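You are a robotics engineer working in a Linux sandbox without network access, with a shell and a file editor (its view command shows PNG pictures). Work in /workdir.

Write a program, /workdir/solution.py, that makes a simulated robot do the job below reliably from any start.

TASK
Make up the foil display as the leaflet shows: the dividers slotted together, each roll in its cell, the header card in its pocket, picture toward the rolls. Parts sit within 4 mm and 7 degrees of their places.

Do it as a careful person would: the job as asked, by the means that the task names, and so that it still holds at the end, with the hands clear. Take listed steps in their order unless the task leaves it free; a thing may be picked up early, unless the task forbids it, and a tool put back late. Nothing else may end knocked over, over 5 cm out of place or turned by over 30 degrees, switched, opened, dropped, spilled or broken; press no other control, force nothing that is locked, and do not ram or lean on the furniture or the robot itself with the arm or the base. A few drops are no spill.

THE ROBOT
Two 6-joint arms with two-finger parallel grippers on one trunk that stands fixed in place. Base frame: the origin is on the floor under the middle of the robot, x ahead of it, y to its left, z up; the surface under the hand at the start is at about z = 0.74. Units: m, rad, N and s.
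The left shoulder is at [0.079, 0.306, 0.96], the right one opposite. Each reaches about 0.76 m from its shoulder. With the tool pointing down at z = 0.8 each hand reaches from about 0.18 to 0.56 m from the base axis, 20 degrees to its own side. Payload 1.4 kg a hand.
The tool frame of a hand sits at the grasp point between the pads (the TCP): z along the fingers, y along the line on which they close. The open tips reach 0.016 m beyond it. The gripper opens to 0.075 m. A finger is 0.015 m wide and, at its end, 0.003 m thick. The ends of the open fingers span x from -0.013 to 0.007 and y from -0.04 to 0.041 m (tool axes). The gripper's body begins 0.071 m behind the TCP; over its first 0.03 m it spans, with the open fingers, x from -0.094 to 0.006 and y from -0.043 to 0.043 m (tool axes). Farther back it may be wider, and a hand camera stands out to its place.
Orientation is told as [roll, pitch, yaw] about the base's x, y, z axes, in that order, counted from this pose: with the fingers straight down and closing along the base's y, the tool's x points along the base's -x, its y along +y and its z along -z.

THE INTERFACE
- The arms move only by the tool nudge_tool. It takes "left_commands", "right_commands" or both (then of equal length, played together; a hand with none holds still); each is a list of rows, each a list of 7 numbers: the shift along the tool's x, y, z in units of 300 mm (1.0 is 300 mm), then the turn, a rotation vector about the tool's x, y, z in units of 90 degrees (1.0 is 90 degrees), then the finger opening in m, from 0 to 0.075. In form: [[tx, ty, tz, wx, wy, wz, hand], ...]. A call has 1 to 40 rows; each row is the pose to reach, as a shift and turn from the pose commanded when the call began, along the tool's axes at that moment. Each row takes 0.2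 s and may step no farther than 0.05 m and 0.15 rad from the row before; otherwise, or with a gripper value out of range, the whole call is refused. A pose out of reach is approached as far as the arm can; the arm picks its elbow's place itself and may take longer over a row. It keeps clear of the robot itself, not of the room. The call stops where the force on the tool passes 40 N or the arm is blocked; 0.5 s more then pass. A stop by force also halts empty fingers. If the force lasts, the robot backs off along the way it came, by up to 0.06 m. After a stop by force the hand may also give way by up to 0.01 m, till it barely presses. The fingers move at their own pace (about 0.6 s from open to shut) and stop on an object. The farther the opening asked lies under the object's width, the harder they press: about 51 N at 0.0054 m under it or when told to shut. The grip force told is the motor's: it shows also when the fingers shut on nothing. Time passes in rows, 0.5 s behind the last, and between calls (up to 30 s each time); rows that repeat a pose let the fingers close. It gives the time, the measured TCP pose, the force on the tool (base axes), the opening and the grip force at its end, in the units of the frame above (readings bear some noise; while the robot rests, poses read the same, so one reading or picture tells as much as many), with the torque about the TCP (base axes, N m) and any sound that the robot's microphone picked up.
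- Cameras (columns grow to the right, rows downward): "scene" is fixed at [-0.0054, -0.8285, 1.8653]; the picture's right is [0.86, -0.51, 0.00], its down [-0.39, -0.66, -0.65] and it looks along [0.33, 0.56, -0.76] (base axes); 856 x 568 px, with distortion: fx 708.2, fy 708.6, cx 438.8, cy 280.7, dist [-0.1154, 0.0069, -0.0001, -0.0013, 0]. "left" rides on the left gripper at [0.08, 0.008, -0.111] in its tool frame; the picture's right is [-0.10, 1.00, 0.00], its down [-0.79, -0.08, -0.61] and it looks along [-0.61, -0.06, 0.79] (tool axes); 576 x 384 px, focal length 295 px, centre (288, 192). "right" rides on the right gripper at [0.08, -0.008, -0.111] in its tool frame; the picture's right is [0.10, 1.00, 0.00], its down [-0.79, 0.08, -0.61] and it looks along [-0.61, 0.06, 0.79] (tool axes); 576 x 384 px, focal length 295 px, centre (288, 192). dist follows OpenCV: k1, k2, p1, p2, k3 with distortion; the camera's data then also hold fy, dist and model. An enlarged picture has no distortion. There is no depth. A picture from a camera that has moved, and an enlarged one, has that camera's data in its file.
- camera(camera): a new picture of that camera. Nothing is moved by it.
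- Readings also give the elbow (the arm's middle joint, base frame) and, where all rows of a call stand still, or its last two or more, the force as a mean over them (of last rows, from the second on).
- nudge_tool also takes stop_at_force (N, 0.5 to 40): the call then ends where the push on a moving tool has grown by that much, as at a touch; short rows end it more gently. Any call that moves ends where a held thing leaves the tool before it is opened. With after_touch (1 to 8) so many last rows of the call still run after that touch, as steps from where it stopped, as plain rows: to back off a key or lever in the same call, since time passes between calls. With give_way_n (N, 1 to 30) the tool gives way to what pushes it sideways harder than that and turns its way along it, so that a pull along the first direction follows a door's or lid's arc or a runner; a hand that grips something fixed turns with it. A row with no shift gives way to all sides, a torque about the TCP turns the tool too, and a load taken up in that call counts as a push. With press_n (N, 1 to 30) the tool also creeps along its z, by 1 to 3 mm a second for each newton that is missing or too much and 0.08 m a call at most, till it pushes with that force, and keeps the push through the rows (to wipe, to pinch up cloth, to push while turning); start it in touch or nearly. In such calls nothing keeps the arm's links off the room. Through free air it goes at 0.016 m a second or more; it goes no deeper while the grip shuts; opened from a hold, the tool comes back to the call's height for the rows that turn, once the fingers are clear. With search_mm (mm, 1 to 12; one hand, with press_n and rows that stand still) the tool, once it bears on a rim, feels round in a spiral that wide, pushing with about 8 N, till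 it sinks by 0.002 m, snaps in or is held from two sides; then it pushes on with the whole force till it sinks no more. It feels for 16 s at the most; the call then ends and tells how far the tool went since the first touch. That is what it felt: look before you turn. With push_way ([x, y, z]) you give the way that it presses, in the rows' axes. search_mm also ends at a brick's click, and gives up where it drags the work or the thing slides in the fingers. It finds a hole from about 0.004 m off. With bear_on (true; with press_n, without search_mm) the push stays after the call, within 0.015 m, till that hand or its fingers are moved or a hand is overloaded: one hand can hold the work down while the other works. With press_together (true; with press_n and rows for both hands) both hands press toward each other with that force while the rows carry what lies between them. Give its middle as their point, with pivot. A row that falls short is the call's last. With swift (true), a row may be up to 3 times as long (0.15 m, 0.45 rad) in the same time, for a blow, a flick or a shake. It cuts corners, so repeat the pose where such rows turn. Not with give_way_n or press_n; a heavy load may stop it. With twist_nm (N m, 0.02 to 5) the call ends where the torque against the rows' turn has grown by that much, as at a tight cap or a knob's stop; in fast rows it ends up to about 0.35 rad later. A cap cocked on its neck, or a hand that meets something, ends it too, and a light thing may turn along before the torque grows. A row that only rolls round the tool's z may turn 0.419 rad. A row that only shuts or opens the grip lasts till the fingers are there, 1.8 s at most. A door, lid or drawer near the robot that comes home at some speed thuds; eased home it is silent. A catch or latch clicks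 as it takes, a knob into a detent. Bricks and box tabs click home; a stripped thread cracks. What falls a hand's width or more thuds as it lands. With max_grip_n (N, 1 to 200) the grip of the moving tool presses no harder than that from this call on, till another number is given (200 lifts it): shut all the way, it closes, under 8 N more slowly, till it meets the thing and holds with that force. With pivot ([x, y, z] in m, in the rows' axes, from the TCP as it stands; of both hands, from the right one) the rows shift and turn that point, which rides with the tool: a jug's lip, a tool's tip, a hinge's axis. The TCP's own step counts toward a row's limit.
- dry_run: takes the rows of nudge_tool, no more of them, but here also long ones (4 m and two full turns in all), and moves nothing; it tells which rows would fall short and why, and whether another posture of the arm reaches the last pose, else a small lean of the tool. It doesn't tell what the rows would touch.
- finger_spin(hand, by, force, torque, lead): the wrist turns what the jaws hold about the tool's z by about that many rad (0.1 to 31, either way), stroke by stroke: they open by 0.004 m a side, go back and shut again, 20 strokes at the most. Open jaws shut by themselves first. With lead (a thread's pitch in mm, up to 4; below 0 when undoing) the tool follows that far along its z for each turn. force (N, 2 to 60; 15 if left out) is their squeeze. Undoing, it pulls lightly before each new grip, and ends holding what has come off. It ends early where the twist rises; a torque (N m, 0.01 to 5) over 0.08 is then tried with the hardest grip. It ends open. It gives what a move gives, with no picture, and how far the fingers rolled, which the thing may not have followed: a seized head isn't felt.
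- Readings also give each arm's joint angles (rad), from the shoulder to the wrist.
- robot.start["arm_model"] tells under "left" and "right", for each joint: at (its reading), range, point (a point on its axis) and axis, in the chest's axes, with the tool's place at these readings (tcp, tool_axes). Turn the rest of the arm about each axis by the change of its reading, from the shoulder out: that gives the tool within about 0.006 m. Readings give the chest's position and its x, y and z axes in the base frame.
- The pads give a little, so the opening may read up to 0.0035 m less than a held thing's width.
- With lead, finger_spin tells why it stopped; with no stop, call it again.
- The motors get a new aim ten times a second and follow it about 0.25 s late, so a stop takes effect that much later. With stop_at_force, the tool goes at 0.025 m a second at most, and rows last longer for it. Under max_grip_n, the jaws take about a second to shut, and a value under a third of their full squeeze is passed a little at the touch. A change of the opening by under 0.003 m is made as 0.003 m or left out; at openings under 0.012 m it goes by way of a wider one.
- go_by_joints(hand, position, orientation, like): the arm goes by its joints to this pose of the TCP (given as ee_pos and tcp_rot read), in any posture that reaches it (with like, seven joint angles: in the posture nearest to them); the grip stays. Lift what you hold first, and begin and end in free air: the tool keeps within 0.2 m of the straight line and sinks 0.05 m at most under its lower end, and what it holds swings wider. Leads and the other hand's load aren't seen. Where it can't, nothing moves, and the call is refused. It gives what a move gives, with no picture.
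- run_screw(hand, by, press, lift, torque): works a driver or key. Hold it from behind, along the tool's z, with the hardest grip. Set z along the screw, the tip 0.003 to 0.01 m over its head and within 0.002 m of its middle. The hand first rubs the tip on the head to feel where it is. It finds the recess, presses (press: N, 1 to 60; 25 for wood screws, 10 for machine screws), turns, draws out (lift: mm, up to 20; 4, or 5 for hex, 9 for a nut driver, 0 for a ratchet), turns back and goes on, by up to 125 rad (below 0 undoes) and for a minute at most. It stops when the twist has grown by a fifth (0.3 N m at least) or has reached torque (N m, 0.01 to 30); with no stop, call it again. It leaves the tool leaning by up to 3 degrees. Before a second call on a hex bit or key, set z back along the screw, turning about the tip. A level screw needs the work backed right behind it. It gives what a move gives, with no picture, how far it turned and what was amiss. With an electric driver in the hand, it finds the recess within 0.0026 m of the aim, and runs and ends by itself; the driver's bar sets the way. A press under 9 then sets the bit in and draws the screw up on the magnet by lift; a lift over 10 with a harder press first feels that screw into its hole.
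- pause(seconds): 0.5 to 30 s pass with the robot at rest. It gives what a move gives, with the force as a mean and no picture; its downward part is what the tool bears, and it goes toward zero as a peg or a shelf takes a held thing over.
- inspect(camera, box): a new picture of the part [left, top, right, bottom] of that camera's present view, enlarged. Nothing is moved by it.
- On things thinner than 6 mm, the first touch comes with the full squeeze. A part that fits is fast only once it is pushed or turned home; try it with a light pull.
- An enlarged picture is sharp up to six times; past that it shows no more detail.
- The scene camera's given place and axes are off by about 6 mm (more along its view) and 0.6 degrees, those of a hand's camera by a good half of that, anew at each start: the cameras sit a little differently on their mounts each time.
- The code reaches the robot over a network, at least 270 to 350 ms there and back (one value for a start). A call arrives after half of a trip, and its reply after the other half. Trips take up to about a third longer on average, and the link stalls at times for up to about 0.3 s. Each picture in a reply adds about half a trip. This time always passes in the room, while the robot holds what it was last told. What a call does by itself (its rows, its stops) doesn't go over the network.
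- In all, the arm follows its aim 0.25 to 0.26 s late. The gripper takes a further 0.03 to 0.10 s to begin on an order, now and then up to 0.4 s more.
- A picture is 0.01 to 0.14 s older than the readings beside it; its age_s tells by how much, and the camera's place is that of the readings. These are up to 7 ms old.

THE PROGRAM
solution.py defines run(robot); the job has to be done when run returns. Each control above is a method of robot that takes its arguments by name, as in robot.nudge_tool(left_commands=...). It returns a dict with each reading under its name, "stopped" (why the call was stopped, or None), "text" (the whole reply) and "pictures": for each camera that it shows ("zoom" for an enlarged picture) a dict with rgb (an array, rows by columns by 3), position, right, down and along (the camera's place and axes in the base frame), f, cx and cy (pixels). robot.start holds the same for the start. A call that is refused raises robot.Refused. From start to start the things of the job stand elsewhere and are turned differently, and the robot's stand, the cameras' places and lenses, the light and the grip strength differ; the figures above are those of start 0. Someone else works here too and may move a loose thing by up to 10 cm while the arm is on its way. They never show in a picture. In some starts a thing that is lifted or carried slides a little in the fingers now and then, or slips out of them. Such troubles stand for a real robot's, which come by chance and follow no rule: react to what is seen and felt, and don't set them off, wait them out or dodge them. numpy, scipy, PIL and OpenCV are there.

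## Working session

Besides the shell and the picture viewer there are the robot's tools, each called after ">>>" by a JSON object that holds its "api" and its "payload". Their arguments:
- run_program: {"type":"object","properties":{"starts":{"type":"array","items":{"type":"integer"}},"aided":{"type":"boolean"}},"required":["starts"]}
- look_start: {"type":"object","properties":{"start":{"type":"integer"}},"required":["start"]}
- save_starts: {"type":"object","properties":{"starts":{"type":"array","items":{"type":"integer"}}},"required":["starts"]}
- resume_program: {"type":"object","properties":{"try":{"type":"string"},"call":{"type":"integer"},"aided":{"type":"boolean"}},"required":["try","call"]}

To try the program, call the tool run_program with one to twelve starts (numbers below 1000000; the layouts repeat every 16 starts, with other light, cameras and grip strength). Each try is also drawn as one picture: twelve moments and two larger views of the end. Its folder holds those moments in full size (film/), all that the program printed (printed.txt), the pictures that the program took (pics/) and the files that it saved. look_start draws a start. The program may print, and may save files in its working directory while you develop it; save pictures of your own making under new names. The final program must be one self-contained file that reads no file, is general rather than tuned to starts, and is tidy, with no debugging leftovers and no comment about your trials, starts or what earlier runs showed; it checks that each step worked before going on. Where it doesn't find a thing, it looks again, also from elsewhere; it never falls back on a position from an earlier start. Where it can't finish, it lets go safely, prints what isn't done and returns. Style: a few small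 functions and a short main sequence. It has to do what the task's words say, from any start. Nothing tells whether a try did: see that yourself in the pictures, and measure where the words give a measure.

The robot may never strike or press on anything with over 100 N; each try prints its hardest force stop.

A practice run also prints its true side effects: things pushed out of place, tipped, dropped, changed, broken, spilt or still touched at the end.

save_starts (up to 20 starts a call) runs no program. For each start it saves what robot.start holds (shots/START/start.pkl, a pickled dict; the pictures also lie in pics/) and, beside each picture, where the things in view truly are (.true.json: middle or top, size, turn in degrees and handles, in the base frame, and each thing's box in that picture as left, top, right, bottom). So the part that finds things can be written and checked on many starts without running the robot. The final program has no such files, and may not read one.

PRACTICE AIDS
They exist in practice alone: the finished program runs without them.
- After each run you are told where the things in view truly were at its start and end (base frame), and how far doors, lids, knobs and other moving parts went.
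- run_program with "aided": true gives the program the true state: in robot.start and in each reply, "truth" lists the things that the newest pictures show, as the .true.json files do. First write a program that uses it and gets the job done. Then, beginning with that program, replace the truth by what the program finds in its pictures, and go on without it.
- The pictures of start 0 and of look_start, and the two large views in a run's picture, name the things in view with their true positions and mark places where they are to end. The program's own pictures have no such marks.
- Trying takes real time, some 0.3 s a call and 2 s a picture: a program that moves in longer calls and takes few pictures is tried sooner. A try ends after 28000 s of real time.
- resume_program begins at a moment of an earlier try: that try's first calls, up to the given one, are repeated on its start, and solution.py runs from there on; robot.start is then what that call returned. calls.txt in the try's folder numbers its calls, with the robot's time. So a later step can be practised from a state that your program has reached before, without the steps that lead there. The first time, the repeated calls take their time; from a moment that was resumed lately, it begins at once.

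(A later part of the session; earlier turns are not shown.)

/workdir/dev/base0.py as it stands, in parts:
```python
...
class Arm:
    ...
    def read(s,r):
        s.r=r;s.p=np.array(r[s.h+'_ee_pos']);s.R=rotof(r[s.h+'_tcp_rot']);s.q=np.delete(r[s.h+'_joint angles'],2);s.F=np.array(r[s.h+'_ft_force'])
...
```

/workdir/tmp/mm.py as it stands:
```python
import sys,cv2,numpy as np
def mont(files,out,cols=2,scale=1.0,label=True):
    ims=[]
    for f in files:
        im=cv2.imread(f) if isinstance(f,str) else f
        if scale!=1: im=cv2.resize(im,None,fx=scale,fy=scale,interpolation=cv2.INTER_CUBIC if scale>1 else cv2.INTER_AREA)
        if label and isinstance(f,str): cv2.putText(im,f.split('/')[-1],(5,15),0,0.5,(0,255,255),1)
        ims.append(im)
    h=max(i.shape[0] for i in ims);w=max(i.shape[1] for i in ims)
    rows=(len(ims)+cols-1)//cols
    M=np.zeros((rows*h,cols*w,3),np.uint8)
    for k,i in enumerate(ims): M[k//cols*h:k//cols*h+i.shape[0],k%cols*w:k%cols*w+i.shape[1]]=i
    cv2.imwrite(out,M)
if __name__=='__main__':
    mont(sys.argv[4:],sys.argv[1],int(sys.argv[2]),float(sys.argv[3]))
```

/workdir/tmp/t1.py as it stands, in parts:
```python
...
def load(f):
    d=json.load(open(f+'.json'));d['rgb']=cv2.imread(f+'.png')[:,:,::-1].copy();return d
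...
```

View /workdir/tmp/a.png

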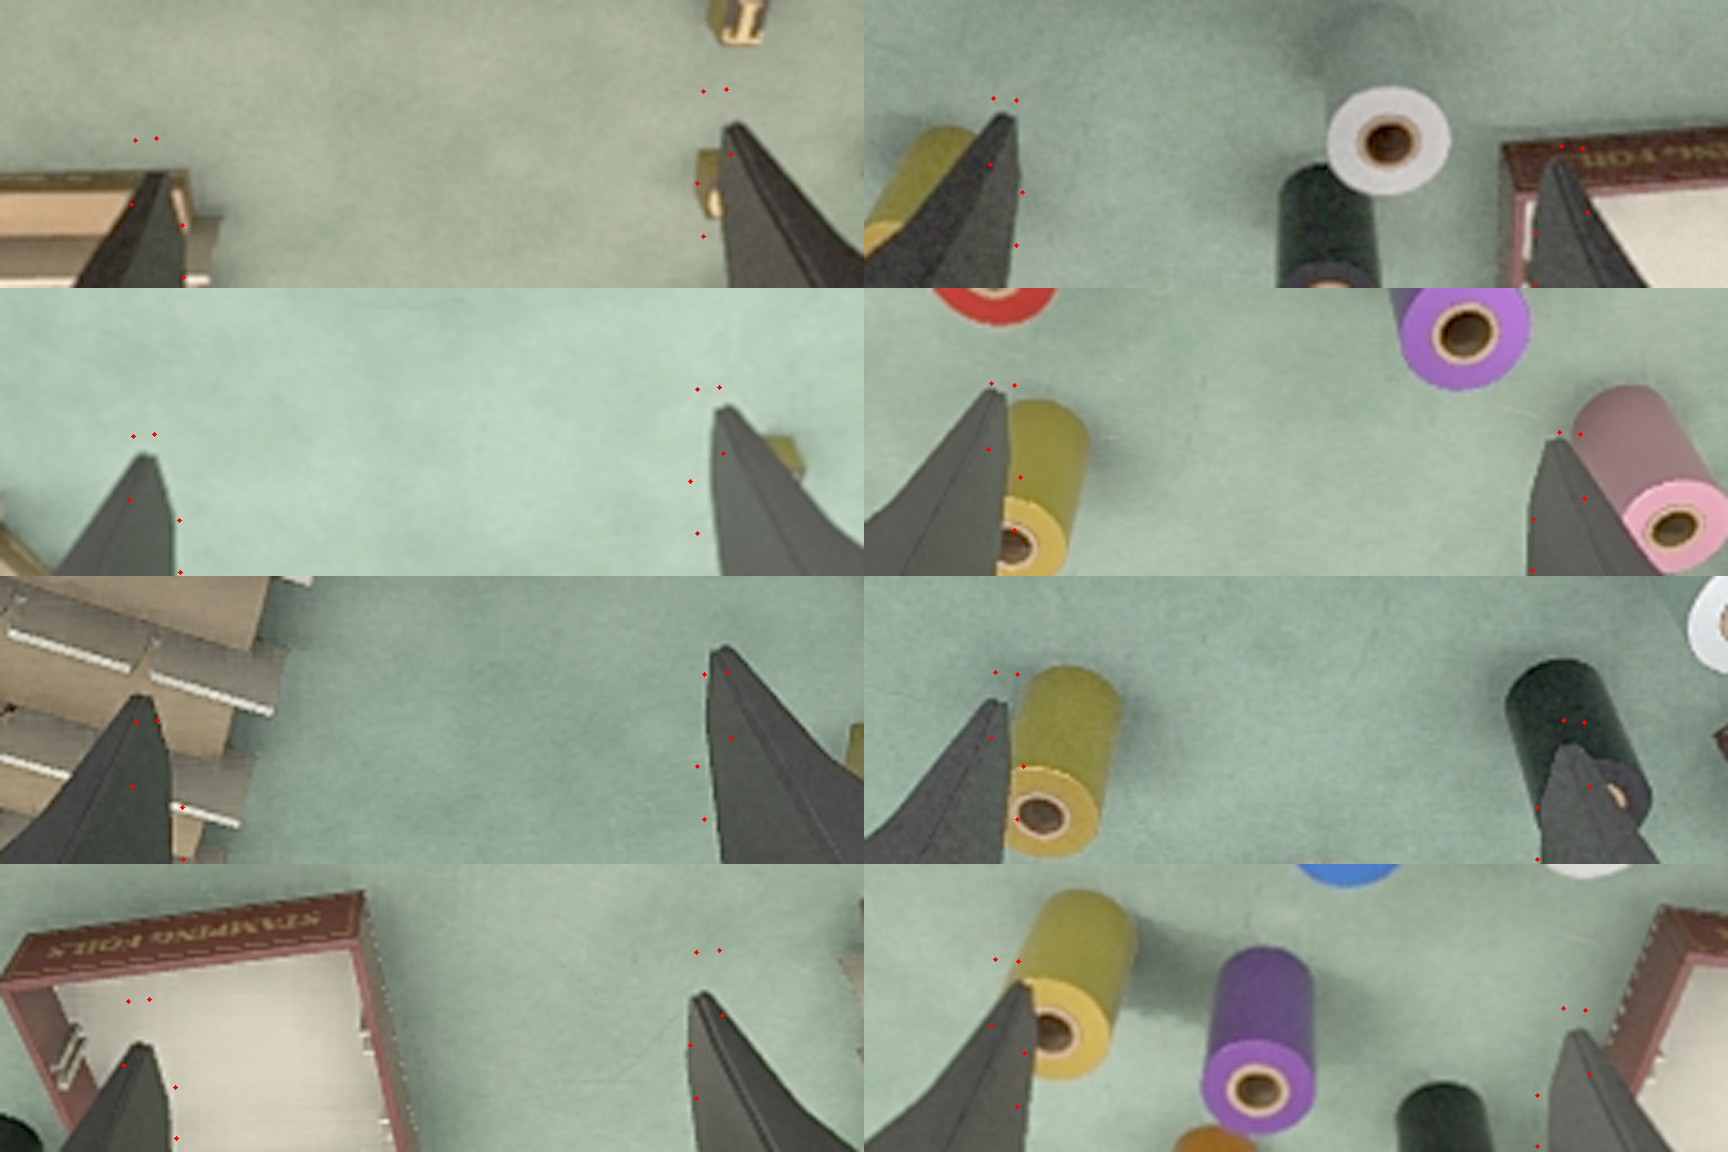

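```bash
mkdir -p /workdir/src; cd /workdir; cat > src/a_geometry.py <<'E'
"""Makes up the foil display: dividers, rolls, header card.

The hand cameras find each thing by fitting a block model of it to the edges in
the picture. One hand carries a part while the other looks on, and the part is
steered into its seat as both cameras see it against the box.
Lengths are in mm, angles in degrees, and poses are 4 x 4 matrices.
"""
import itertools

import cv2
import numpy as np
from numpy.linalg import inv, norm
from scipy.optimize import least_squares
from scipy.spatial.transform import Rotation

TABLE = 740.0


class Trouble(Exception):
    """A step that could not be done."""


# ---------------------------------------------------------------- geometry

def rigid(axes, place):
    matrix = np.eye(4)
    matrix[:3, :3], matrix[:3, 3] = axes, place
    return matrix


def pose(x=0, y=0, z=0, yaw=0, pitch=0, roll=0):
    turn = Rotation.from_euler("xyz", [roll, pitch, yaw], degrees=True)
    return rigid(turn.as_matrix(), [x, y, z])


def from_step(step):
    """The pose for a shift and a rotation vector."""
    return rigid(Rotation.from_rotvec(step[3:], degrees=True).as_matrix(), step[:3])


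def step_between(a, b):
    """The shift and rotation vector from a to b, along a's axes."""
    change = inv(a) @ b
    return np.r_[change[:3, 3], Rotation.from_matrix(change[:3, :3]).as_rotvec(degrees=True)]


def between(a, b, share):
    return a @ from_step(share * step_between(a, b))


def apply(matrix, points):
    return np.asarray(points) @ matrix[:3, :3].T + matrix[:3, 3]


def bearing(vector):
    return np.degrees(np.arctan2(vector[1], vector[0]))


def corners(x0, x1, y0, y1, z0, z1):
    return np.array(list(itertools.product((x0, x1), (y0, y1), (z0, z1))), float)


DOWN = pose(pitch=180)


def hand_pose(x, y, z, yaw=0, tilt=0):
    """A tool pose with the fingers down, tilted so that they point toward yaw."""
    return pose(x, y, z, yaw, -tilt) @ DOWN

E
cat > src/b_vision.py <<'E'

# ---------------------------------------------------------------- shapes

# The colour of each paint on top faces and on upright faces.
PAINTS = {
    "table": ((85, 115, 90), (85, 115, 90)),
    "maroon": ((115, 55, 58), (60, 32, 30)),
    "cream": ((170, 160, 140), (105, 97, 82)),
    "wood": ((150, 115, 75), (75, 60, 32)),
    "ring": ((165, 130, 90), (165, 130, 90)),
    "hole": ((35, 22, 12), (35, 22, 12)),
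    "gold": ((190, 150, 45), (110, 105, 30)),
    "silver": ((200, 200, 205), (75, 100, 85)),
    "orange": ((190, 90, 15), (110, 60, 8)),
    "red": ((185, 30, 30), (100, 18, 14)),
    "pink": ((205, 120, 155), (115, 75, 88)),
    "purple": ((110, 45, 160), (55, 25, 80)),
    "blue": ((30, 80, 190), (12, 48, 100)),
    "green": ((25, 125, 50), (12, 72, 25)),
    "black": ((30, 30, 33), (10, 14, 12)),
}


def features(rgb):
    """Log colour, and a fourth channel that tells the green mat from warm things."""
    log = np.log(np.asarray(rgb, np.float32) + 8)
    return np.concatenate([log, 3 * np.clip(log[..., 1:2] - log[..., :1], 0, 0.17)], -1)


LOOKS = features(list(PAINTS.values()))


class Body:
    """A rigid thing of painted blocks (paint, x0, x1, y0, y1, z0, z1), or of upright cylinders."""

    def __init__(self, name, blocks, is_round=False):
        self.name, self.is_round = name, is_round
        self.paint = np.array([list(PAINTS).index(block[0]) for block in blocks])
        spans = np.sort(np.reshape([block[1:] for block in blocks], (-1, 3, 2)).astype(float))
        self.low, self.high = spans[..., 0], spans[..., 1]
        self.corners = corners(*np.c_[self.low.min(0), self.high.max(0)].ravel())
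        self.points, self.tangents = self.rims() if is_round else self.block_edges()
        self.holder, self.place = None, None

    @property
    def pose(self):
        """Its pose in the base frame; place counts from the body or arm that holds it."""
        return self.place if self.holder is None else self.holder.pose @ self.place

    def put(self, where, holder=None):
        self.holder = holder
        self.place = where if holder is None else inv(holder.pose) @ where

    def block_edges(self):
        points, tangents = [], []
        for low, high in zip(self.low, self.high):
            for axis, ends in itertools.product(range(3), itertools.product((0.0, 1.0), repeat=2)):
                count = round((high - low)[axis] / 4)
                for share in (np.arange(count) + 0.5) / max(count, 1):
                    points.append(low + np.insert(ends, axis, share) * (high - low))
                    tangents.append(np.eye(3)[axis])
        return np.array(points), np.array(tangents)

    def rims(self):
        angles = np.arange(40) * np.pi / 20
        outward = np.c_[np.cos(angles), np.sin(angles), 0 * angles]
        circles = [(high[0], high[2]) for high in self.high] + [(self.high[0, 0], 0)]
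        points = np.vstack([outward * radius + [0, 0, z] for radius, z in circles])
        return points, np.tile(np.cross([0, 0, 1], outward), (len(circles), 1))

    def edges(self, eye):
        """Points on its edges, with a cylinder's outline as seen from eye, and their directions."""
        if not self.is_round:
            return self.points, self.tangents
        radius, _, height = self.high[0]
        half = np.arccos(min(1, radius / norm(eye[:2])))
        outline = [(radius * np.cos(angle), radius * np.sin(angle), z)
                   for angle in np.arctan2(eye[1], eye[0]) + np.array([-half, half])
                   for z in np.arange(2, height, 3)]
        upward = np.tile([0, 0, 1], (len(outline), 1))
        return np.vstack([self.points, outline]), np.vstack([self.tangents, upward])

    def cast(self, eye, rays):
        """For rays in its own frame: how far each goes, the paint hit and whether on a side."""
        rays = np.where(np.abs(rays) < 1e-9, 1e-9, rays)[:, None]
        first, second = (self.low - eye) / rays, (self.high - eye) / rays
        enter, leave = np.minimum(first, second), np.maximum(first, second)
        if self.is_round:
            square = (rays[..., :2] ** 2).sum(2)
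            nearest = -(rays[..., :2] @ eye[:2]) / square
            inside = nearest ** 2 - (eye[:2] @ eye[:2] - self.high[:, 0] ** 2) / square
            half = np.sign(inside) * np.sqrt(np.abs(inside))
            enter[..., :2], leave[..., :2] = (nearest - half)[..., None], (nearest + half)[..., None]
        depth = enter.max(2)
        depth[(depth >= leave.min(2)) | (depth < 0)] = np.inf
        ray, block = np.arange(len(depth)), depth.argmin(1)
        return depth[ray, block], self.paint[block], enter[ray, block].argmax(1) != 2

    def distance(self, points):
        """How far the nearest of these points (base frame) is from it."""
        local = apply(inv(self.pose), points)[:, None]
        outside = np.maximum(self.low - local, local - self.high)
        if self.is_round:
            outside[..., 0], outside[..., 1] = norm(local[..., :2], axis=2) - self.high[:, 0], -np.inf
        return (norm(np.maximum(outside, 0), axis=2) + np.minimum(outside.max(2), 0)).min()


MIDDLE, PITCH, FLOOR = -4.4, 42.6, 4.2


def make_box():
    """x runs from its front to the pocket, y to its left."""
    blocks = [("maroon", -71, -67.2, -66.5, 66.5, 0, 36), ("maroon", 58.5, 62.4, -62.7, 62.7, 0, 36),
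              ("maroon", 67.3, 71.1, -62.7, 62.7, 0, 43.5), ("cream", -67.2, 58.5, -62.7, 62.7, 0, FLOOR)]
    for side in (-1, 1):
        blocks.append(("maroon", -67.2, 71, side * 62.7, side * 66.5, 0, 36))
        for x, way in itertools.product((MIDDLE - PITCH / 2, MIDDLE + PITCH / 2), (-1, 1)):
            blocks.append(("cream", x + 2 * way, x + 5 * way, side * 58.7, side * 62.7, FLOOR, 34))
    return Body("box", blocks)


def make_rest():
    """x runs from the first divider to the header card."""
    walls = [-110] + [x + way for x in range(-90, 91, 45) for way in (-2, 2)] + [110]
    lands = [("wood", x0, x1, -50, 50, 6, 18) for x0, x1 in zip(walls[::2], walls[1::2])]
    return Body("rest", lands + [("wood", -110, 110, -50, 50, 0, 6)])


def make_divider(name, slots_up):
    solid, slotted = ((0, 20), (20, 40)) if slots_up else ((20, 40), (0, 20))
    teeth = [("cream", x0, x1, -1.5, 1.5, *slotted) for x0, x1 in ((-62, -23), (-19.6, 19.6), (23, 62))]
    return Body(name, teeth + [("cream", -62, 62, -1.5, 1.5, *solid)])


def make_card():
    """Its picture faces -y."""
    return Body("header card", [("maroon", -61.5, 61.5, -1.5, -1.2, 0, 150),
                                ("cream", -61.5, 61.5, -1.2, 1.5, 0, 150)])


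def make_roll(colour):
    tubes = ((colour, 18.5, 64), ("ring", 9.5, 64.02), ("hole", 7.2, 64.04))
    return Body(colour + " roll", [(paint, -r, r, -r, r, 0, top) for paint, r, top in tubes], True)


# ---------------------------------------------------------------- seeing

class View:
    """A picture with its camera's pose; free marks the pixels that no hand covers."""

    def __init__(self, picture, camera, hulls):
        self.camera, self.focal = camera, picture["f"]
        self.centre = np.array([picture["cx"], picture["cy"]]) - 0.5
        self.rgb = cv2.GaussianBlur(picture["rgb"].astype(np.float32), (0, 0), 0.7)
        self.features = features(self.rgb)
        self.free = np.ones(self.rgb.shape[:2], np.float32)
        for hull in hulls:
            seen = apply(inv(camera), hull)
            if seen[:, 2].min() > 10:
                cv2.fillConvexPoly(self.free, cv2.convexHull(np.int32(self.pixels(seen))), 0)

    def pixels(self, seen):
        return self.focal * seen[..., :2] / np.maximum(seen[..., 2:], 1) + self.centre

    def rays(self, pixels):
        flat = (pixels - self.centre) / self.focal
        return np.concatenate([flat, np.ones_like(flat[..., :1])], -1)


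def sample(image, pixels):
    return cv2.remap(image, pixels.astype(np.float32), None, cv2.INTER_LINEAR)


def render(camera, rays, scene):
    """Depth, paint and side along rays of a camera, for a scene of (body, pose) on the table."""
    nearest = [np.full(len(rays), np.inf), np.zeros(len(rays), int), np.zeros(len(rays), int)]
    for body, where in scene:
        local = inv(where) @ camera
        hit = body.cast(local[:3, 3], rays @ local[:3, :3].T)
        closer = hit[0] < nearest[0]
        nearest = [np.where(closer, new, old) for new, old in zip(hit, nearest)]
    return nearest


def visible_edges(view, group, where, others):
    """The edge points of a group of bodies that the view should show.

    Gives the points, their pixels, their normals and the contrast to expect across them.
    """
    local = inv(view.camera) @ where
    points, tangents = [], []
    for body, place in group:
        own_points, own_tangents = body.edges(inv(local @ place)[:3, 3])
        points.append(apply(place, own_points))
        tangents.append(own_tangents @ place[:3, :3].T)
    points, tangents = np.vstack(points), np.vstack(tangents)
    scene = [(body, where @ place) for body, place in group] + others
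    seen = apply(local, points)
    pixels = view.pixels(seen)
    along = view.pixels(apply(local, points + tangents)) - pixels
    keep = (sample(view.free, pixels[None])[0] > 0.99) & (apply(where, points)[:, 2] > where[2, 3] - 1e3)
    keep &= norm(along, axis=1) * seen[:, 2] > 0.25 * view.focal
    keep[keep] = render(view.camera, seen[keep], scene)[0] > 0.998
    points, pixels, along = points[keep], pixels[keep], along[keep]
    normals = along[:, ::-1] * [1, -1] / norm(along, axis=1, keepdims=True)
    before, after = (LOOKS[tuple(render(view.camera, view.rays(pixels + way * normals), scene)[1:])]
                     for way in (-1.2, 1.2))
    contrast = after - before
    keep = norm(contrast, axis=1) > 0.25
    return points[keep], pixels[keep], normals[keep], contrast[keep]


def match_edges(view, pixels, normals, contrast, reach):
    """How far along its normal each edge is found, and whether it is found at all."""
    on_mat = np.abs(contrast[:, 3:]) > 0.4
    colour = contrast[:, :3] - 0.6 * contrast[:, :3].mean(1, keepdims=True)
    colour /= norm(colour, axis=1, keepdims=True)
    weights = np.c_[colour * ~on_mat, np.sign(contrast[:, 3:]) * on_mat]
    steps = np.arange(-reach - 2, reach + 2.1, 0.5)
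    line = pixels[:, None] + steps[:, None] * normals[:, None]
    profile = (sample(view.features, line) * weights[:, None]).sum(2)
    profile[sample(view.free, line) < 0.99] = np.nan
    rise = profile[:, 4:] - profile[:, :-4]
    peaks = np.where((rise[:, 1:-1] >= rise[:, :-2]) & (rise[:, 1:-1] > rise[:, 2:]), rise[:, 1:-1], 0)
    best = (np.minimum(peaks, 0.35) * np.exp(-0.8 * (steps[3:-3] / reach) ** 2)).argmax(1)
    offsets, near = steps[3:-3][best], np.arange(-2.5, 2.6, 0.5)
    for _ in range(2):
        rgb = sample(view.rgb, pixels[:, None] + (offsets[:, None] + near)[..., None] * normals[:, None])
        jump = rgb[:, -2] - rgb[:, 1]
        slope = np.maximum((np.diff(rgb, axis=1) * jump[:, None]).sum(2), 0) ** 2 + 1e-9
        offsets = offsets + (slope * (near[1:] - 0.25)).sum(1) / slope.sum(1)
    return offsets, peaks[np.arange(len(best)), best] > 0.06


def fit_edges(views, group, start, guess, doubt, others, reaches):
    """Moves a group from start till its edges lie on the pictures'; gives the pose and the share that do.

    doubt is how far the pose may be from guess, along and about each of its axes.
    """
    where, prior, share = start, np.diag(1.0 / np.square(doubt)), 0
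    for reach in reaches:
        found, expected = [], 0
        for view in views:
            points, pixels, normals, contrast = visible_edges(view, group, where, others)
            if len(points):
                offsets, ok = match_edges(view, pixels, normals, contrast, reach)
                found.append((view, points[ok], pixels[ok] + (offsets[:, None] * normals)[ok], normals[ok]))
                expected += len(points)
        if expected < 30:
            return where, 0
        for scale in np.maximum(0.6, reach * 0.5 * 0.7 ** np.arange(6)):
            slopes, misses = [], []
            for view, points, targets, normals in found:
                local = inv(view.camera) @ where
                seen = apply(local, points)
                slope = np.c_[normals, -(normals * seen[:, :2]).sum(1) / seen[:, 2]]
                slope = slope * view.focal / seen[:, 2:] @ local[:3, :3]
                slopes.append(np.c_[slope, np.radians(np.cross(points, slope))])
                misses.append(((targets - view.pixels(seen)) * normals).sum(1))
            slopes, misses = np.vstack(slopes), np.concatenate(misses)
            weighted = slopes.T * 0.2 / (max(1, scale) * (1 + (misses / scale) ** 2)) ** 2
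            pull = weighted @ misses + prior @ step_between(where, guess)
            where = where @ from_step(np.linalg.solve(weighted @ slopes + prior, pull))
        share = (np.abs(misses) < 1.2).sum() / expected
    return where, share


def fit(views, group, guess, doubt, others=(), enough=0.75, tries=8):
    """The best of several edge fits, begun around the guess and around the best so far."""
    random, best, best_share = np.random.default_rng(0), guess, 0
    for attempt in range(tries):
        start = (best if attempt % 2 else guess) @ from_step(random.normal(0, doubt) * 0.5 * (attempt > 0))
        where, share = fit_edges(views, group, start, guess, doubt, list(others), (20, 12, 7, 4, 3))
        if share > best_share:
            best, best_share = where, share
        if best_share > enough:
            break
    return best, best_share

E
cat > src/c_search.py <<'E'

def plan_view(view, area, height, grain):
    """The picture laid out on a level plane: the plane's points, their features and what is in sight."""
    xs, ys = np.arange(*area[:2], grain), np.arange(*area[2:], grain)
    points = np.stack(np.meshgrid(xs, ys, [height], indexing="ij"), -1)[:, :, 0]
    pixels = view.pixels(apply(inv(view.camera), points))
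    return points, sample(view.features, pixels)[..., :3], sample(view.free, pixels) > 0.99


def balance(view):
    """What the light and the camera add to the log colours, judged by the mat."""
    log = view.features[::4, ::4, :3][view.free[::4, ::4] > 0]
    mat = log[(np.abs(log[:, 1] - log[:, 0] - 0.25) < 0.22) & (np.abs(log[:, 2] - log[:, 1] + 0.2) < 0.25)]
    return np.median(mat, axis=0) - LOOKS[0, 0, :3] if len(mat) else np.zeros(3)


def unlikeness(log, looks):
    """How far log colours are from a paint's; brightness counts for little."""
    gap = log - looks[..., :3]
    grey = gap.mean(-1, keepdims=True)
    return norm(gap - 0.85 * grey, axis=-1)


def search(view, group, area, headings):
    """The pose within area (x0, x1, y0, y1) at which the group's colours best match the picture."""
    points, log, in_sight = plan_view(view, np.add(area, [-150, 150, -150, 150]), TABLE + 20, 4)
    gaps = unlikeness(log[:, :, None, None] - balance(view), LOOKS[:4]).min(3)
    votes = np.where(gaps.min(2) < 0.35, gaps.argmin(2), -1)
    maps = [np.float32(np.where(in_sight, votes == paint, 0.3)) for paint in range(4)]
    patch = points[:75, :75] - points[37, 37] * [1, 1, 0]
    best, place = (0, None), np.array([np.mean(area[:2]), np.mean(area[2:]), 0])
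    for heading in list(headings) + [None] * 5:
        if heading is None:
            place, heading = best[1][:3, 3] * [1, 1, 0], bearing(best[1][:, 0]) + np.random.uniform(-4, 4)
        scene = [(body, pose(*place[:2], TABLE, heading) @ at) for body, at in group]
        paints = render(view.camera, apply(inv(view.camera), patch + place).reshape(-1, 3), scene)[1].reshape(75, 75)
        around = cv2.dilate(np.uint8(paints > 0), np.ones((9, 9))) > 0
        masks = [(paint, np.float32(around & (paints == paint))) for paint in np.unique(paints)]
        score = np.mean([cv2.matchTemplate(maps[paint], mask / mask.sum(), cv2.TM_CCORR) for paint, mask in masks], 0)
        row, column = np.unravel_index(score.argmax(), score.shape)
        if score.max() > best[0]:
            best = score.max(), pose(*points[row + 37, column + 37, :2], TABLE, heading)
    return best[::-1]

E
cat > tmp/lib.py <<'E'
import sys,glob,pickle,time
sys.path[:0]=['/workdir/tmp']
for f in sorted(glob.glob('/workdir/src/[a-y]_*.py')): exec(compile(open(f).read(),f,'exec'))
from mm import mont
np.set_printoptions(precision=2,suppress=True,linewidth=170)
def draw(view,group,where,others=(),scale=1.5,im=None):
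    if im is None:
        im=cv2.resize(np.uint8(255*(view.rgb[:,:,::-1]/255*(.6+.4*view.free[...,None]))**.8),None,fx=scale,fy=scale,interpolation=cv2.INTER_CUBIC)
    P,uv,n,dc=visible_edges(view,group,where,list(others))
    if len(P):
        off,ok=match_edges(view,uv,n,dc,3)
        for p,o,k in zip(uv,off,ok):
            cv2.circle(im,tuple(np.int32(((p+.5)*scale-.5)*16)),16,(0,255,0) if k and abs(o)<1.2 else (255,0,255),-1,cv2.LINE_AA,4)
    return im
def true_pose(t): return pose(t['centre'][0]*1e3,t['centre'][1]*1e3,TABLE,t['yaw']+90)
E
cat > src/d_arm.py <<'E'

# ---------------------------------------------------------------- arms

UPPER_ARM, FOREARM, ELBOW_BEND = 264.0, np.hypot(245, 60), bearing([245, 60])
JOINT_RANGE = np.degrees([[-2.583, -1.536, 0.241, -1.536, 0.035, -2.059],
                          [3.019, 2.059, 3.054, 1.536, 3.107, 2.059]])
BACKLASH = 0.15
FINGERTIPS = np.array([[4.5, -39, 15.5], [4.5, 39, 15.5]])


def tool_at(side, joints):
    swing, shoulder, elbow, pitch, lean, roll = joints
    return (pose(60, 300 * side, 960, yaw=-side * swing) @ pose(20, pitch=shoulder)
            @ pose(0, 0, UPPER_ARM, pitch=elbow - 90) @ pose(245, 0, 60, pitch=pitch - 90)
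            @ pose(0, 0, -74, roll=side * (lean - 90)) @ pose(yaw=side * roll) @ hand_pose(-44, 0, -166.3))


def joints_for(side, tool):
    """The joint angles for a tool pose, and the span from shoulder to wrist that it takes."""
    wrist = apply(tool, [-44, 0, -166.3]) - [60, 300 * side, 960]
    turned = pose(yaw=-bearing(wrist)) @ tool
    lean, pitch = np.degrees(np.arcsin(turned[1, 2])), bearing([-turned[2, 2], turned[0, 2]])
    roll = bearing((inv(pose(pitch=-pitch, roll=lean)) @ turned @ DOWN)[:, 0])
    out = norm(wrist[:2]) - 20 - 74 * np.sin(np.radians(pitch))
    up = wrist[2] + 74 * np.cos(np.radians(pitch))
    span = np.hypot(out, up)
    bend = np.arccos(min(1, (span ** 2 - UPPER_ARM ** 2 - FOREARM ** 2) / (2 * UPPER_ARM * FOREARM)))
    shoulder = bearing([up, out]) - bearing([UPPER_ARM + FOREARM * np.cos(bend), FOREARM * np.sin(bend)])
    elbow = np.degrees(bend) + ELBOW_BEND
    joints = [-side * bearing(wrist), shoulder, elbow, 180 - pitch - shoulder - elbow, 90 + side * lean, side * roll]
    return np.array(joints), span


def hand_hulls(opening):
    """Convex pieces of the hand in the tool frame: fingers, body, wrist and camera."""
    hulls = [corners(-96, 8, -45, 45, -103, -69), corners(-78, -10, -34, 34, -200, -100),
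             corners(-150, -10, -36, 36, -200, -132), corners(66, 94, -22, 22, -127, -97)]
    for side in (-1, 1):
        slices = [corners(back, 9, side * (opening / 2 - 1.5), side * (opening / 2 + thick), z, z)
                  for back, thick, z in ((-10, 4.5, 17), (-42, 15, -20), (-96, 34, -52), (-96, 34, -71))]
        hulls += [np.vstack(pair) for pair in zip(slices, slices[1:])]
    return hulls


def camera_pose(picture):
    axes = np.c_[picture["right"], picture["down"], picture["along"]]
    return rigid(Rotation.from_matrix(axes).as_matrix(), 1000 * np.array(picture["position"]))
E
cat > tmp/s1.py <<'E'
from lib import *
box=make_box();G=[(box,np.eye(4))];ims=[]
for st in(0,2,3,5,9,14):
    L=[l for l in pickle.load(open(f'runs/007_start{st}/log.pkl','rb')) if l['kind']=='pic']
    for l in(L[1],L[3]):
        T=rigid(l['R'],l['p']*1e3);v=View(l['pic'],camera_pose(l['pic']),[apply(T,h) for h in hand_hulls(3)])
        tp=true_pose([t for t in l['truth'] if 'box' in t['name']][0])
        t0=time.time();g,s=search(v,G,(300,700,-220,220),range(-48,49,8));t1=time.time()
        w,q=fit([v],G,g,(12,12,15,4,4,5),enough=.8,tries=12)
        print(st,l['h'],'%.2f %.2f'%(s,q),step_between(tp,g),step_between(tp,w),'%.1f %.1f'%(t1-t0,time.time()-t1))
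        ims.append(draw(v,G,w,scale=1))
mont(ims,'tmp/a.png',3)
E
python3 tmp/s1.py
```

```text
0 left 0.74 0.83 [  4.38 -27.89   0.     0.     0.    -0.26] [  0.4  -18.55  10.86  -3.02  -0.57  -0.26] 0.2 0.0
0 right 0.78 0.81 [18.91 13.84  0.    0.    0.   -3.03] [15.04 14.17  4.9   2.18 -2.11 -2.69] 0.2 0.0
2 left 0.76 0.75 [ 28.96 -16.04   0.     0.     0.     4.95] [ 24.23 -16.21   9.49  -2.24  -3.79   2.98] 0.2 0.4
2 right 0.86 0.81 [ -3.1  -19.56   0.     0.     0.     0.6 ] [ -2.52 -16.54  -4.9   -1.79   0.32  -0.05] 0.2 0.0
3 left 0.83 0.84 [ -1.58 -31.74   0.     0.     0.     1.68] [ -3.8  -29.39   4.18  -4.26   0.65   0.32] 0.2 0.0
3 right 0.87 0.80 [-3.13  0.47  0.    0.    0.   -0.46] [ 2.7   0.55 -7.36  0.87  0.38 -0.95] 0.2 0.4
5 left 0.86 0.82 [ 2.54  2.56  0.    0.    0.   -0.14] [ 3.4   3.97 -0.39 -0.2  -0.51  0.47] 0.2 0.0
5 right 0.73 0.78 [15.08  4.2   0.    0.    0.    0.69] [13.81  3.82  4.41  0.83 -2.16 -0.77] 0.2 0.3
9 left 0.83 0.84 [ 7.62 -5.65  0.    0.    0.    3.04] [ 6.47 -4.11  3.18 -1.17 -1.61  1.62] 0.2 0.0
9 right 0.76 0.87 [-0.25 -1.39  0.    0.    0.   -1.33] [-2.67 -1.4  -0.39  0.24  1.42 -1.51] 0.2 0.0
14 left 0.76 0.75 [27.74 -1.58  0.    0.    0.    3.57] [16.99 -6.27 13.61 -1.88 -3.4   3.34] 0.2 0.4
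14 right 0.77 0.81 [ -9.44 -51.95   0.     0.     0.    -8.15] [  3.08 -37.   -26.13  -4.82   2.88  -0.61] 0.2 0.0
```

View /workdir/tmp/a.png

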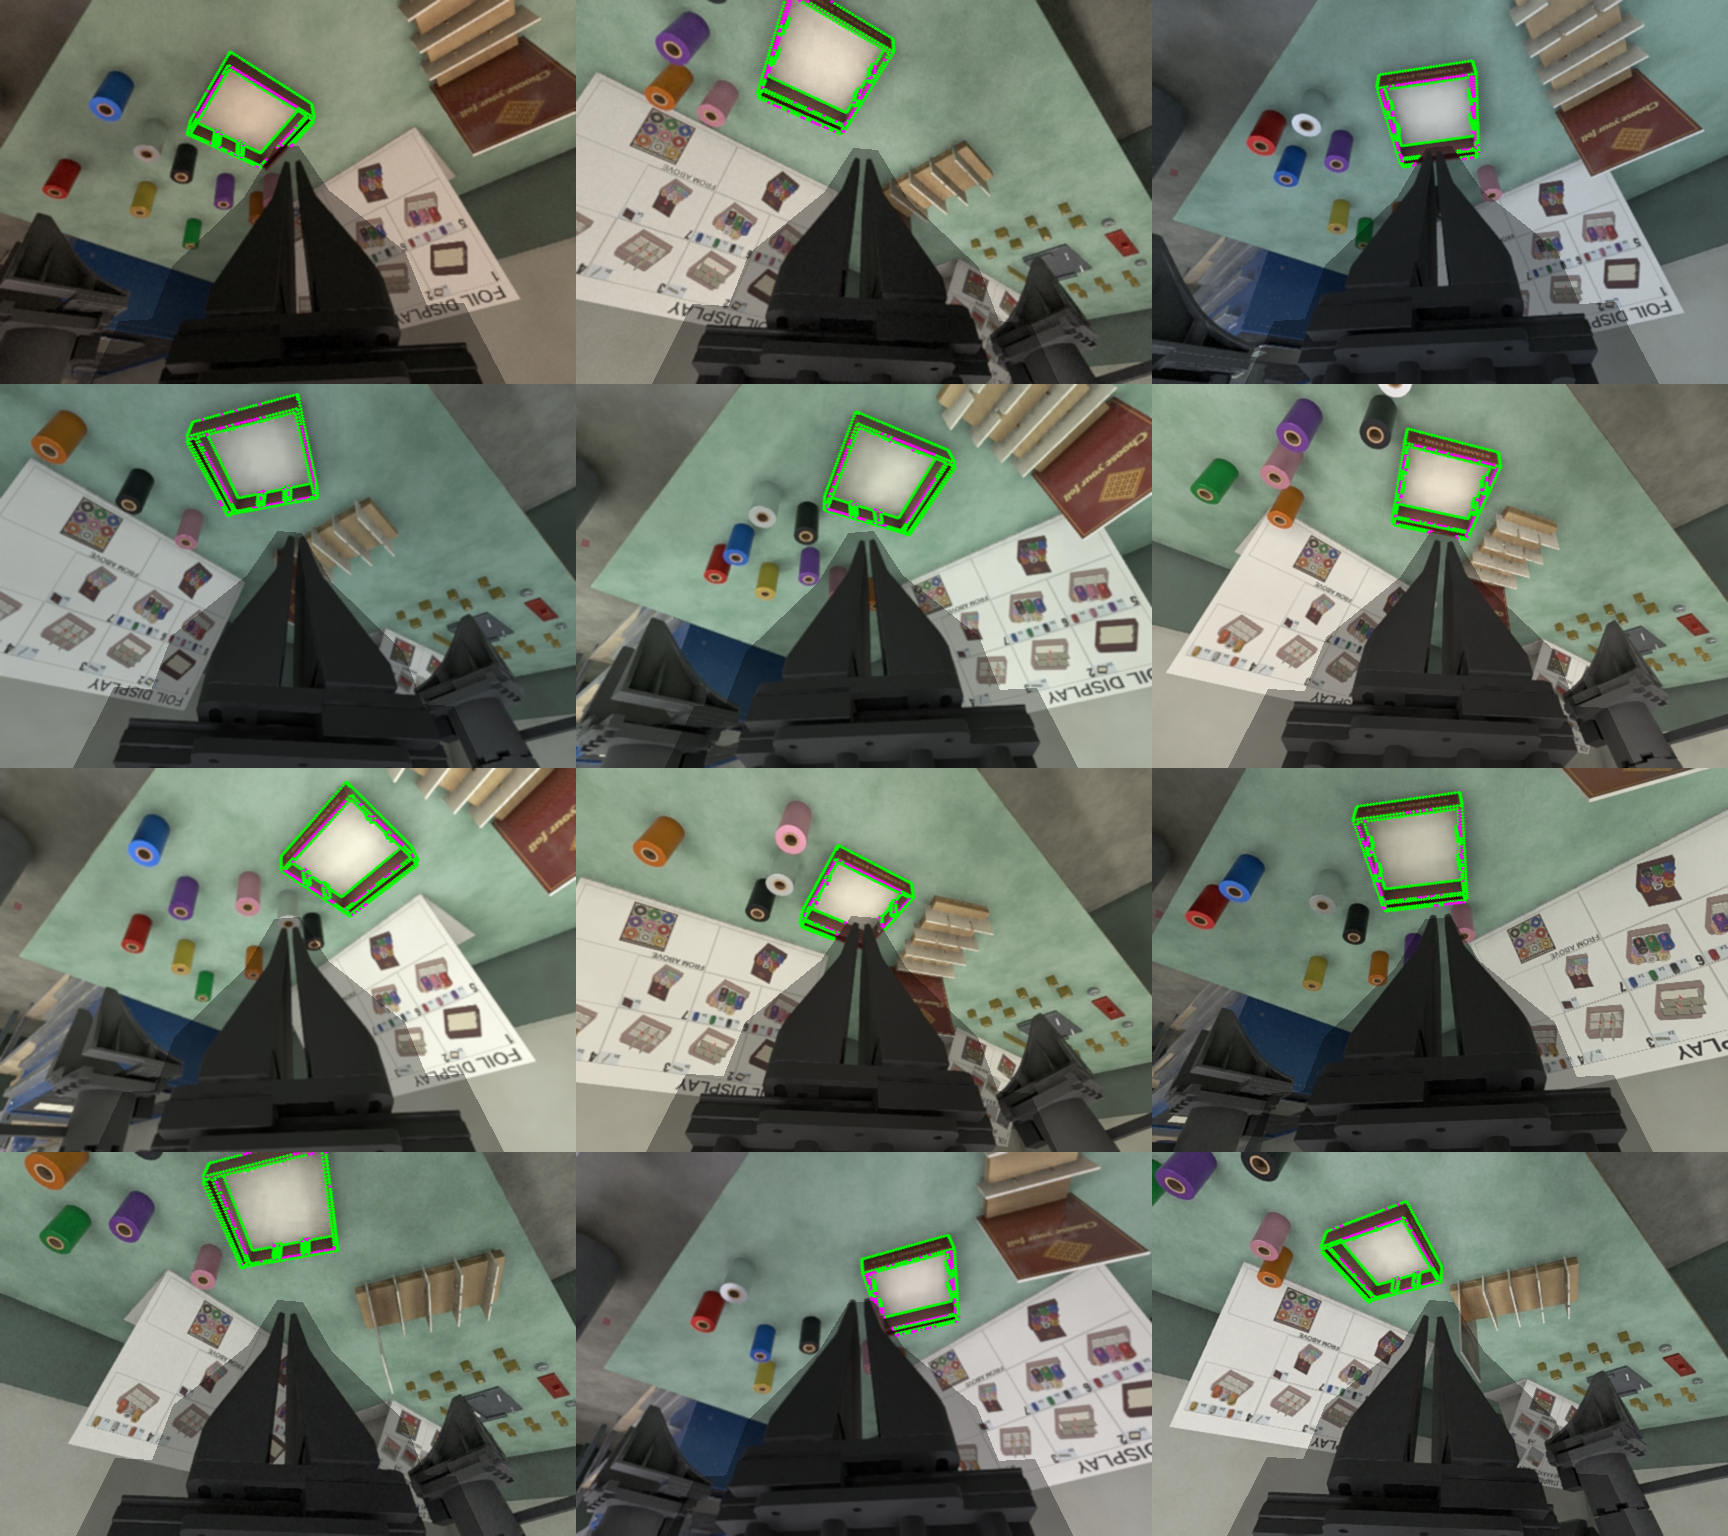

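```bash
cd /workdir; cat >> src/d_arm.py <<'E'


class Arm:
    """One arm. Its pose is the true one as far as offsets, the errors of its joint readings, are known."""

    def __init__(self, robot, name):
        self.robot, self.name, self.side = robot, name, 1 if name == "left" else -1
        self.offsets, self.slack, self.joints, self.opening = np.zeros(6), 0.0, None, 75.0
        self.read(robot.start)
        self.command = self.reading
        self.mount = inv(self.reading) @ camera_pose(robot.start["pictures"][name])

    def read(self, reply):
        turn = Rotation.from_euler("xyz", reply[self.name + "_tcp_rot"]).as_matrix()
        self.reading = rigid(turn, 1000 * np.array(reply[self.name + "_ee_pos"])) @ DOWN
        self.width = 1000 * reply[self.name + "_opening"]
        joints = joints_for(self.side, self.reading)[0]
        if self.joints is not None:
            self.slack = np.clip(self.slack + self.joints[0] - joints[0], -BACKLASH, BACKLASH)
        self.joints = joints

    @property
    def angles(self):
        return self.joints + self.slack * np.eye(6)[0]

    @property
    def pose(self):
        return tool_at(self.side, self.angles + self.offsets)

    @property
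    def aim(self):
        """Where the tool was last told to be."""
        return tool_at(self.side, joints_for(self.side, self.command)[0] + self.offsets)

    def reaches(self, goal, span=503):
        joints, needed = joints_for(self.side, goal)
        joints -= self.offsets
        return needed < span and all(joints > JOINT_RANGE[0] + 3) and all(joints < JOINT_RANGE[1] - 3)

    def azimuth(self, point):
        return bearing(np.subtract(point[:2], [60, 300 * self.side]))

    def follow(self, goals, **options):
        """Runs through tool poses, one a row."""
        for first in range(0, len(goals), 40):
            commands = [tool_at(self.side, joints_for(self.side, goal)[0] - self.offsets)
                        for goal in goals[first:first + 40]]
            rows = [(step_between(self.command, command) / np.repeat([300, 90], 3)).tolist()
                    + [self.opening / 1000] for command in commands]
            reply = self.robot.nudge_tool(**{self.name + "_commands": rows}, **options)
            self.read(reply)
            self.command = self.reading if reply["stopped"] or "press_n" in options else commands[-1]
            if reply["stopped"]:
                return False
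        return True

    def move(self, *stops, pace=30, **options):
        """Goes along straight lines through the stops, at pace mm a row."""
        goals = [self.aim]
        for stop in stops:
            start, step = goals[-1], step_between(goals[-1], stop)
            count = int(max(norm(step[:3]) / pace, norm(step[3:]) / min(pace, 6))) + 1
            goals += [between(start, stop, (row + 1) / count) for row in range(count)]
        return self.follow(goals[1:], **options)

    def go(self, *stops, pace=30):
        """A move through free air that has to arrive."""
        for _ in range(3):
            arrived = self.move(*stops, pace=pace)
            miss = step_between(self.pose, stops[-1])
            if arrived and norm(miss[:3]) < 8 and norm(miss[3:]) < 3:
                return
            self.command, stops = self.reading, stops[-1:]
        raise Trouble(f"the {self.name} hand is held up")

    def correct(self, goal, pace=3):
        """Shifts the aim by what the tool lacks of the goal."""
        self.move(goal @ inv(self.pose) @ self.aim, pace=pace)

    def grip(self, opening, **options):
        self.opening = float(opening)
        self.follow([self.aim] * 2, **options)

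    def hulls(self, tool=None, opening=None):
        tool = self.pose if tool is None else tool
        return [apply(tool, hull) for hull in hand_hulls(self.width if opening is None else opening)]

    def vantage(self, target, distance, yaw, tilt):
        """A tool pose whose camera sees the target from that far, clear of the fingers; None if out of reach."""
        for steeper in range(0, 45, 5):
            tool = hand_pose(0, 0, 0, yaw, tilt + steeper)
            tool[:3, 3] = target - tool[:3, :3] @ (self.mount[:3, 3] + distance * np.array([-0.33, 0, 0.94]))
            if self.reaches(tool):
                return tool
        return None

E
cat > src/e_bench.py <<'E'

# ---------------------------------------------------------------- the bench

COLOURS = ("gold", "silver", "orange", "red", "pink", "purple", "blue", "green", "black")
TRAVEL = TABLE + 200


class Bench:
    """The arms and all that is known of the things on the table."""

    def __init__(self, robot):
        self.robot = robot
        self.left, self.right = Arm(robot, "left"), Arm(robot, "right")
        self.box, self.rest, self.card = make_box(), make_rest(), make_card()
        self.dividers = [make_divider(f"divider {index + 1}", index < 2) for index in range(4)]
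        self.rolls = [make_roll(colour) for colour in COLOURS]
        for index, part in enumerate(self.dividers + [self.card]):
            part.holder, part.place = self.rest, pose(45 * index - 90, 0, 6, yaw=-90)
        self.card.place = self.card.place @ pose(roll=2)

    def things(self):
        """Every thing whose pose is known."""
        every = [self.box, self.rest, self.card] + self.dividers + self.rolls
        return [thing for thing in every if getattr(thing.holder or thing, "place", True) is not None]

    def group(self, base):
        """A base with the parts that stand in it, each with its place."""
        return [(base, np.eye(4))] + [(part, part.place) for part in self.dividers + [self.card] if part.holder is base]

    def scene(self, *without):
        return [(thing, thing.pose) for thing in self.things() if thing not in without]

    def look(self, arm, points=None, window=None):
        """A picture by that arm's camera, enlarged on the points or on a window of pixels."""
        camera = arm.pose @ arm.mount
        if points is not None:
            lens = self.robot.start["pictures"][arm.name]
            seen = apply(inv(camera), points)
            pixels = lens["f"] * seen[:, :2] / np.maximum(seen[:, 2:], 1) + [lens["cx"], lens["cy"]]
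            low = np.clip(pixels.min(0) - 15, 0, [480, 320])
            window = np.r_[low, np.clip(pixels.max(0) + 15, low + [96, 64], [576, 384])]
        if window is None:
            picture = self.robot.camera(camera=arm.name)["pictures"][arm.name]
        else:
            picture = self.robot.inspect(camera=arm.name, box=[int(edge) for edge in window])["pictures"]["zoom"]
        return View(picture, camera, self.left.hulls() + self.right.hulls())

    def park(self, arm):
        arm.go(hand_pose(270, 320 * arm.side, TRAVEL + 50, tilt=15))


def hunt(bench, arm, base):
    """Searches the table for the box or the rest, from one place after another."""
    across = 0 if base is bench.box else 250
    for x, y in ((480, 0), (390, 0), (560, 0), (450, 110), (450, -110)):
        target = np.array([x, y + across, TABLE + 20])
        arm.go(arm.vantage(target, 440, arm.azimuth(target), 15))
        view = bench.look(arm)
        guess, score = search(view, bench.group(base), (270, 700, across - 200, across + 200), range(-64, 65, 8))
        if score > 0.45:
            where, share = max((fit([view], bench.group(base), start, (12, 12, 15, 4, 4, 5), enough=0.8)
                                for start in (guess, guess @ pose(yaw=-90 * np.sign(bearing(guess[:, 0]))))),
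                               key=lambda result: result[1])
            if share > 0.55:
                return base.put(where)
    raise Trouble(f"the {base.name} is not to be seen")


def find_fingertips(views, mount):
    """The rays to the two open fingertips, which are what stays dark in all of the views."""
    grey, rays = np.max([view.rgb.mean(2) for view in views], 0), []
    for centre in views[0].pixels(apply(inv(mount), FINGERTIPS)):
        grid = centre + np.stack(np.meshgrid(*[np.arange(-40, 40, 0.25)] * 2), -1)
        patch = np.uint8(sample(grey, grid))
        labels = cv2.connectedComponents(cv2.threshold(patch, 0, 1, cv2.THRESH_BINARY_INV | cv2.THRESH_OTSU)[1])[1]
        rows, columns = np.nonzero(labels == np.bincount(labels[labels > 0]).argmax())
        apex = grid[rows, columns][rows < rows.min() + 12].mean(0)
        rays.append(views[0].rays(apex))
    return np.array(rays)


def solve_offsets(bench, sightings, mounts, fingertips):
    """Sets the joint offsets, camera mounts and box pose that best explain the sightings; gives the worst miss."""
    first = bench.box.pose

    def misses(values):
        bench.box.put(pose(*(first[:2, 3] + 50 * values[:2]), TABLE, bearing(first[:, 0]) + 10 * values[2]))
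        rows = []
        for arm, own in zip(mounts, values[3:].reshape(-1, 12)):
            arm.offsets = own[:6] * [2, 1, 1, 3, 3, 3]
            arm.mount = mounts[arm] @ from_step(own[6:] * [3, 3, 5, 0.35, 0.35, 0.35])
            if arm in fingertips:
                seen = apply(inv(arm.mount), FINGERTIPS)
                rows.append((seen / seen[:, 2:] - fingertips[arm]).ravel() / 0.002)
        for arm, angles, seen in sightings:
            where = tool_at(arm.side, angles + arm.offsets) @ arm.mount @ seen
            rows.append(step_between(bench.box.pose, where) / [1, 1, 1, 0.3, 0.3, 0.3])
        return np.concatenate([values] + rows)

    values = least_squares(misses, np.zeros(3 + 12 * len(mounts)), ftol=1e-3).x
    return np.abs(misses(values)[len(values):]).max()


def calibrate(bench):
    """Learns where the hands truly are by looking at the box from many postures."""
    mounts = {arm: arm.mount for arm in (bench.right, bench.left)}
    for _ in range(3):
        sightings, fingertips = [], {}
        for arm, other in itertools.permutations(mounts):
            bench.park(other)
            hunt(bench, arm, bench.box)
            views = []
            for turn, tilt, distance in ((0, 25, 420), (45, 20, 360), (40, 5, 330), (0, 40, 420), (0, 5, 330),
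                                         (-50, 5, 330), (-35, 25, 380)):
                target = bench.box.pose[:3, 3] + [0, 0, 20]
                tool = arm.vantage(target, distance, arm.azimuth(target) + turn * arm.side, tilt)
                if tool is None or tool[2, 3] < TRAVEL:
                    continue
                arm.go(tool)
                views.append(bench.look(arm, window=(144, 0, 432, 192)))
                where, share = fit(views[-1:], bench.group(bench.box), bench.box.pose, (12, 12, 12, 3, 3, 3),
                                   enough=0.8, tries=16)
                if share > 0.65:
                    sightings.append((arm, arm.angles, inv(views[-1].camera) @ where))
                    solve_offsets(bench, sightings, mounts, fingertips)
            fingertips[arm] = find_fingertips(views, mounts[arm])
        enough = all(sum(sighting[0] is arm for sighting in sightings) >= 4 for arm in mounts)
        if enough and solve_offsets(bench, sightings, mounts, fingertips) < 5:
            return
    raise Trouble("the hands could not be calibrated")

E
cat > dev/hook.py <<'E'

# ---- development hooks
import pickle, time, traceback
np.set_printoptions(precision=1,suppress=True,linewidth=200)
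_LOG=[];_TXT=open('log.txt','w');_STATE={'call':0,'truth':{}}
def say(*a):
    print('[%d]'%_STATE['call'],*a,file=_TXT,flush=True)
class _Robot:
    def __init__(s,r): s.r=r;s.start=r.start;s.Refused=r.Refused
    def __getattr__(s,n):
        f=getattr(s.r,n)
        def g(**k):
            o=f(**k);_STATE['call']+=1
            if o.get('truth'): _STATE['truth']=o['truth']
            for p in (o.get('pictures') or {}).values(): _STATE['pic']=p
            if 'clock' in o: _STATE['reply']=o
            odd=[l for l in o['text'].split('\n') if n=='nudge_tool' and not l.startswith(('clock','left_','right_','chest','left joints','right joints'))]
            if odd or o.get('stopped'): say('TEXT',o.get('stopped'),odd)
            return o
        return g
_View_init=View.__init__
def _vi(s,picture,camera,hulls):
    _View_init(s,picture,camera,hulls);s.id=len(_LOG)
    _LOG.append(dict(rgb=cv2.imencode('.png',picture['rgb'])[1],f=picture['f'],cx=picture['cx'],cy=picture['cy'],camera=camera,hulls=hulls,truth=_STATE['truth'],call=_STATE['call'],fits=[]))
View.__init__=_vi
_fit=fit
def fit(views,group,guess,doubt,others=(),**k):
    t=time.time();w,q=_fit(views,group,guess,doubt,others,**k)
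    say('fit',group[0][0].name,[v.id for v in views],'q %.2f'%q,'moved',step_between(guess,w),'%.1fs'%(time.time()-t))
    _LOG[views[0].id]['fits'].append(dict(views=[(v.id,v.camera) for v in views],group=[(b.name,p) for b,p in group],guess=guess,doubt=doubt,others=[(b.name,p) for b,p in others],where=w,q=q))
    return w,q
_search=search
def search(*a):
    w,s=_search(*a);say('search',a[1][0][0].name,a[0].id,'%.2f'%s,w[:2,3],'%.0f'%bearing(w[:,0]));return w,s
_solve=solve_offsets
def solve_offsets(bench,sightings,mounts,tips):
    t=time.time();m=_solve(bench,sightings,mounts,tips)
    if len(tips)==2:
        say('calib miss %.1f n %d %.1fs'%(m,len(sightings),time.time()-t),'box',bench.box.pose[:2,3],'%.1f'%bearing(bench.box.pose[:,0]))
        for a in mounts: say('   ',a.name,a.offsets,'mount',(a.mount-mounts[a])[:3,3],step_between(mounts[a],a.mount)[3:])
        pickle.dump(([(a.name,q,s) for a,q,s in sightings],{a.name:m for a,m in mounts.items()},{a.name:t for a,t in tips.items()}),open('calib.pkl','wb'))
    return m
_run=run
def run(robot):
    try: _run(_Robot(robot))
    except Exception: say(traceback.format_exc());print(traceback.format_exc()[-700:])
    finally: pickle.dump(_LOG,open('views.pkl','wb'));_TXT.close()
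E
cat > dev/x1.py <<'E'
def run(robot):
    b=Bench(robot);calibrate(b)
    L=b.left
    hunt(b,L,b.rest)
    for d,yaw,t in((330,0,15),(260,-50,10),(260,-90,0)):
        tool=L.vantage(b.rest.pose[:3,3]+[-30,0,20],d,yaw,t)
        if tool is not None and tool[2,3]>915:
            L.go(tool);v=b.look(L,apply(b.rest.pose,corners(-110,110,-62,62,0,60)))
            w,q=fit([v],b.group(b.rest),b.rest.pose,(5,5,4,1.5,1.5,2))
    b.park(L);R=b.right;R.opening=3
    for x,y,t in((370,-170,10),(370,-330,10),(590,-320,22),(590,-120,22)):
        tg=np.array([x,y,800.]);R.go(R.vantage(tg,350,R.azimuth(tg),t));b.look(R)
E
cat > mk.sh <<'E'
#!/bin/bash
cat /workdir/src/[a-y]_*.py ${1:-/workdir/src/z_main.py} /workdir/dev/hook.py > /workdir/solution.py
python3 -m py_compile /workdir/solution.py
E
chmod +x mk.sh; ./mk.sh dev/x1.py
```

```text
(no output)
```

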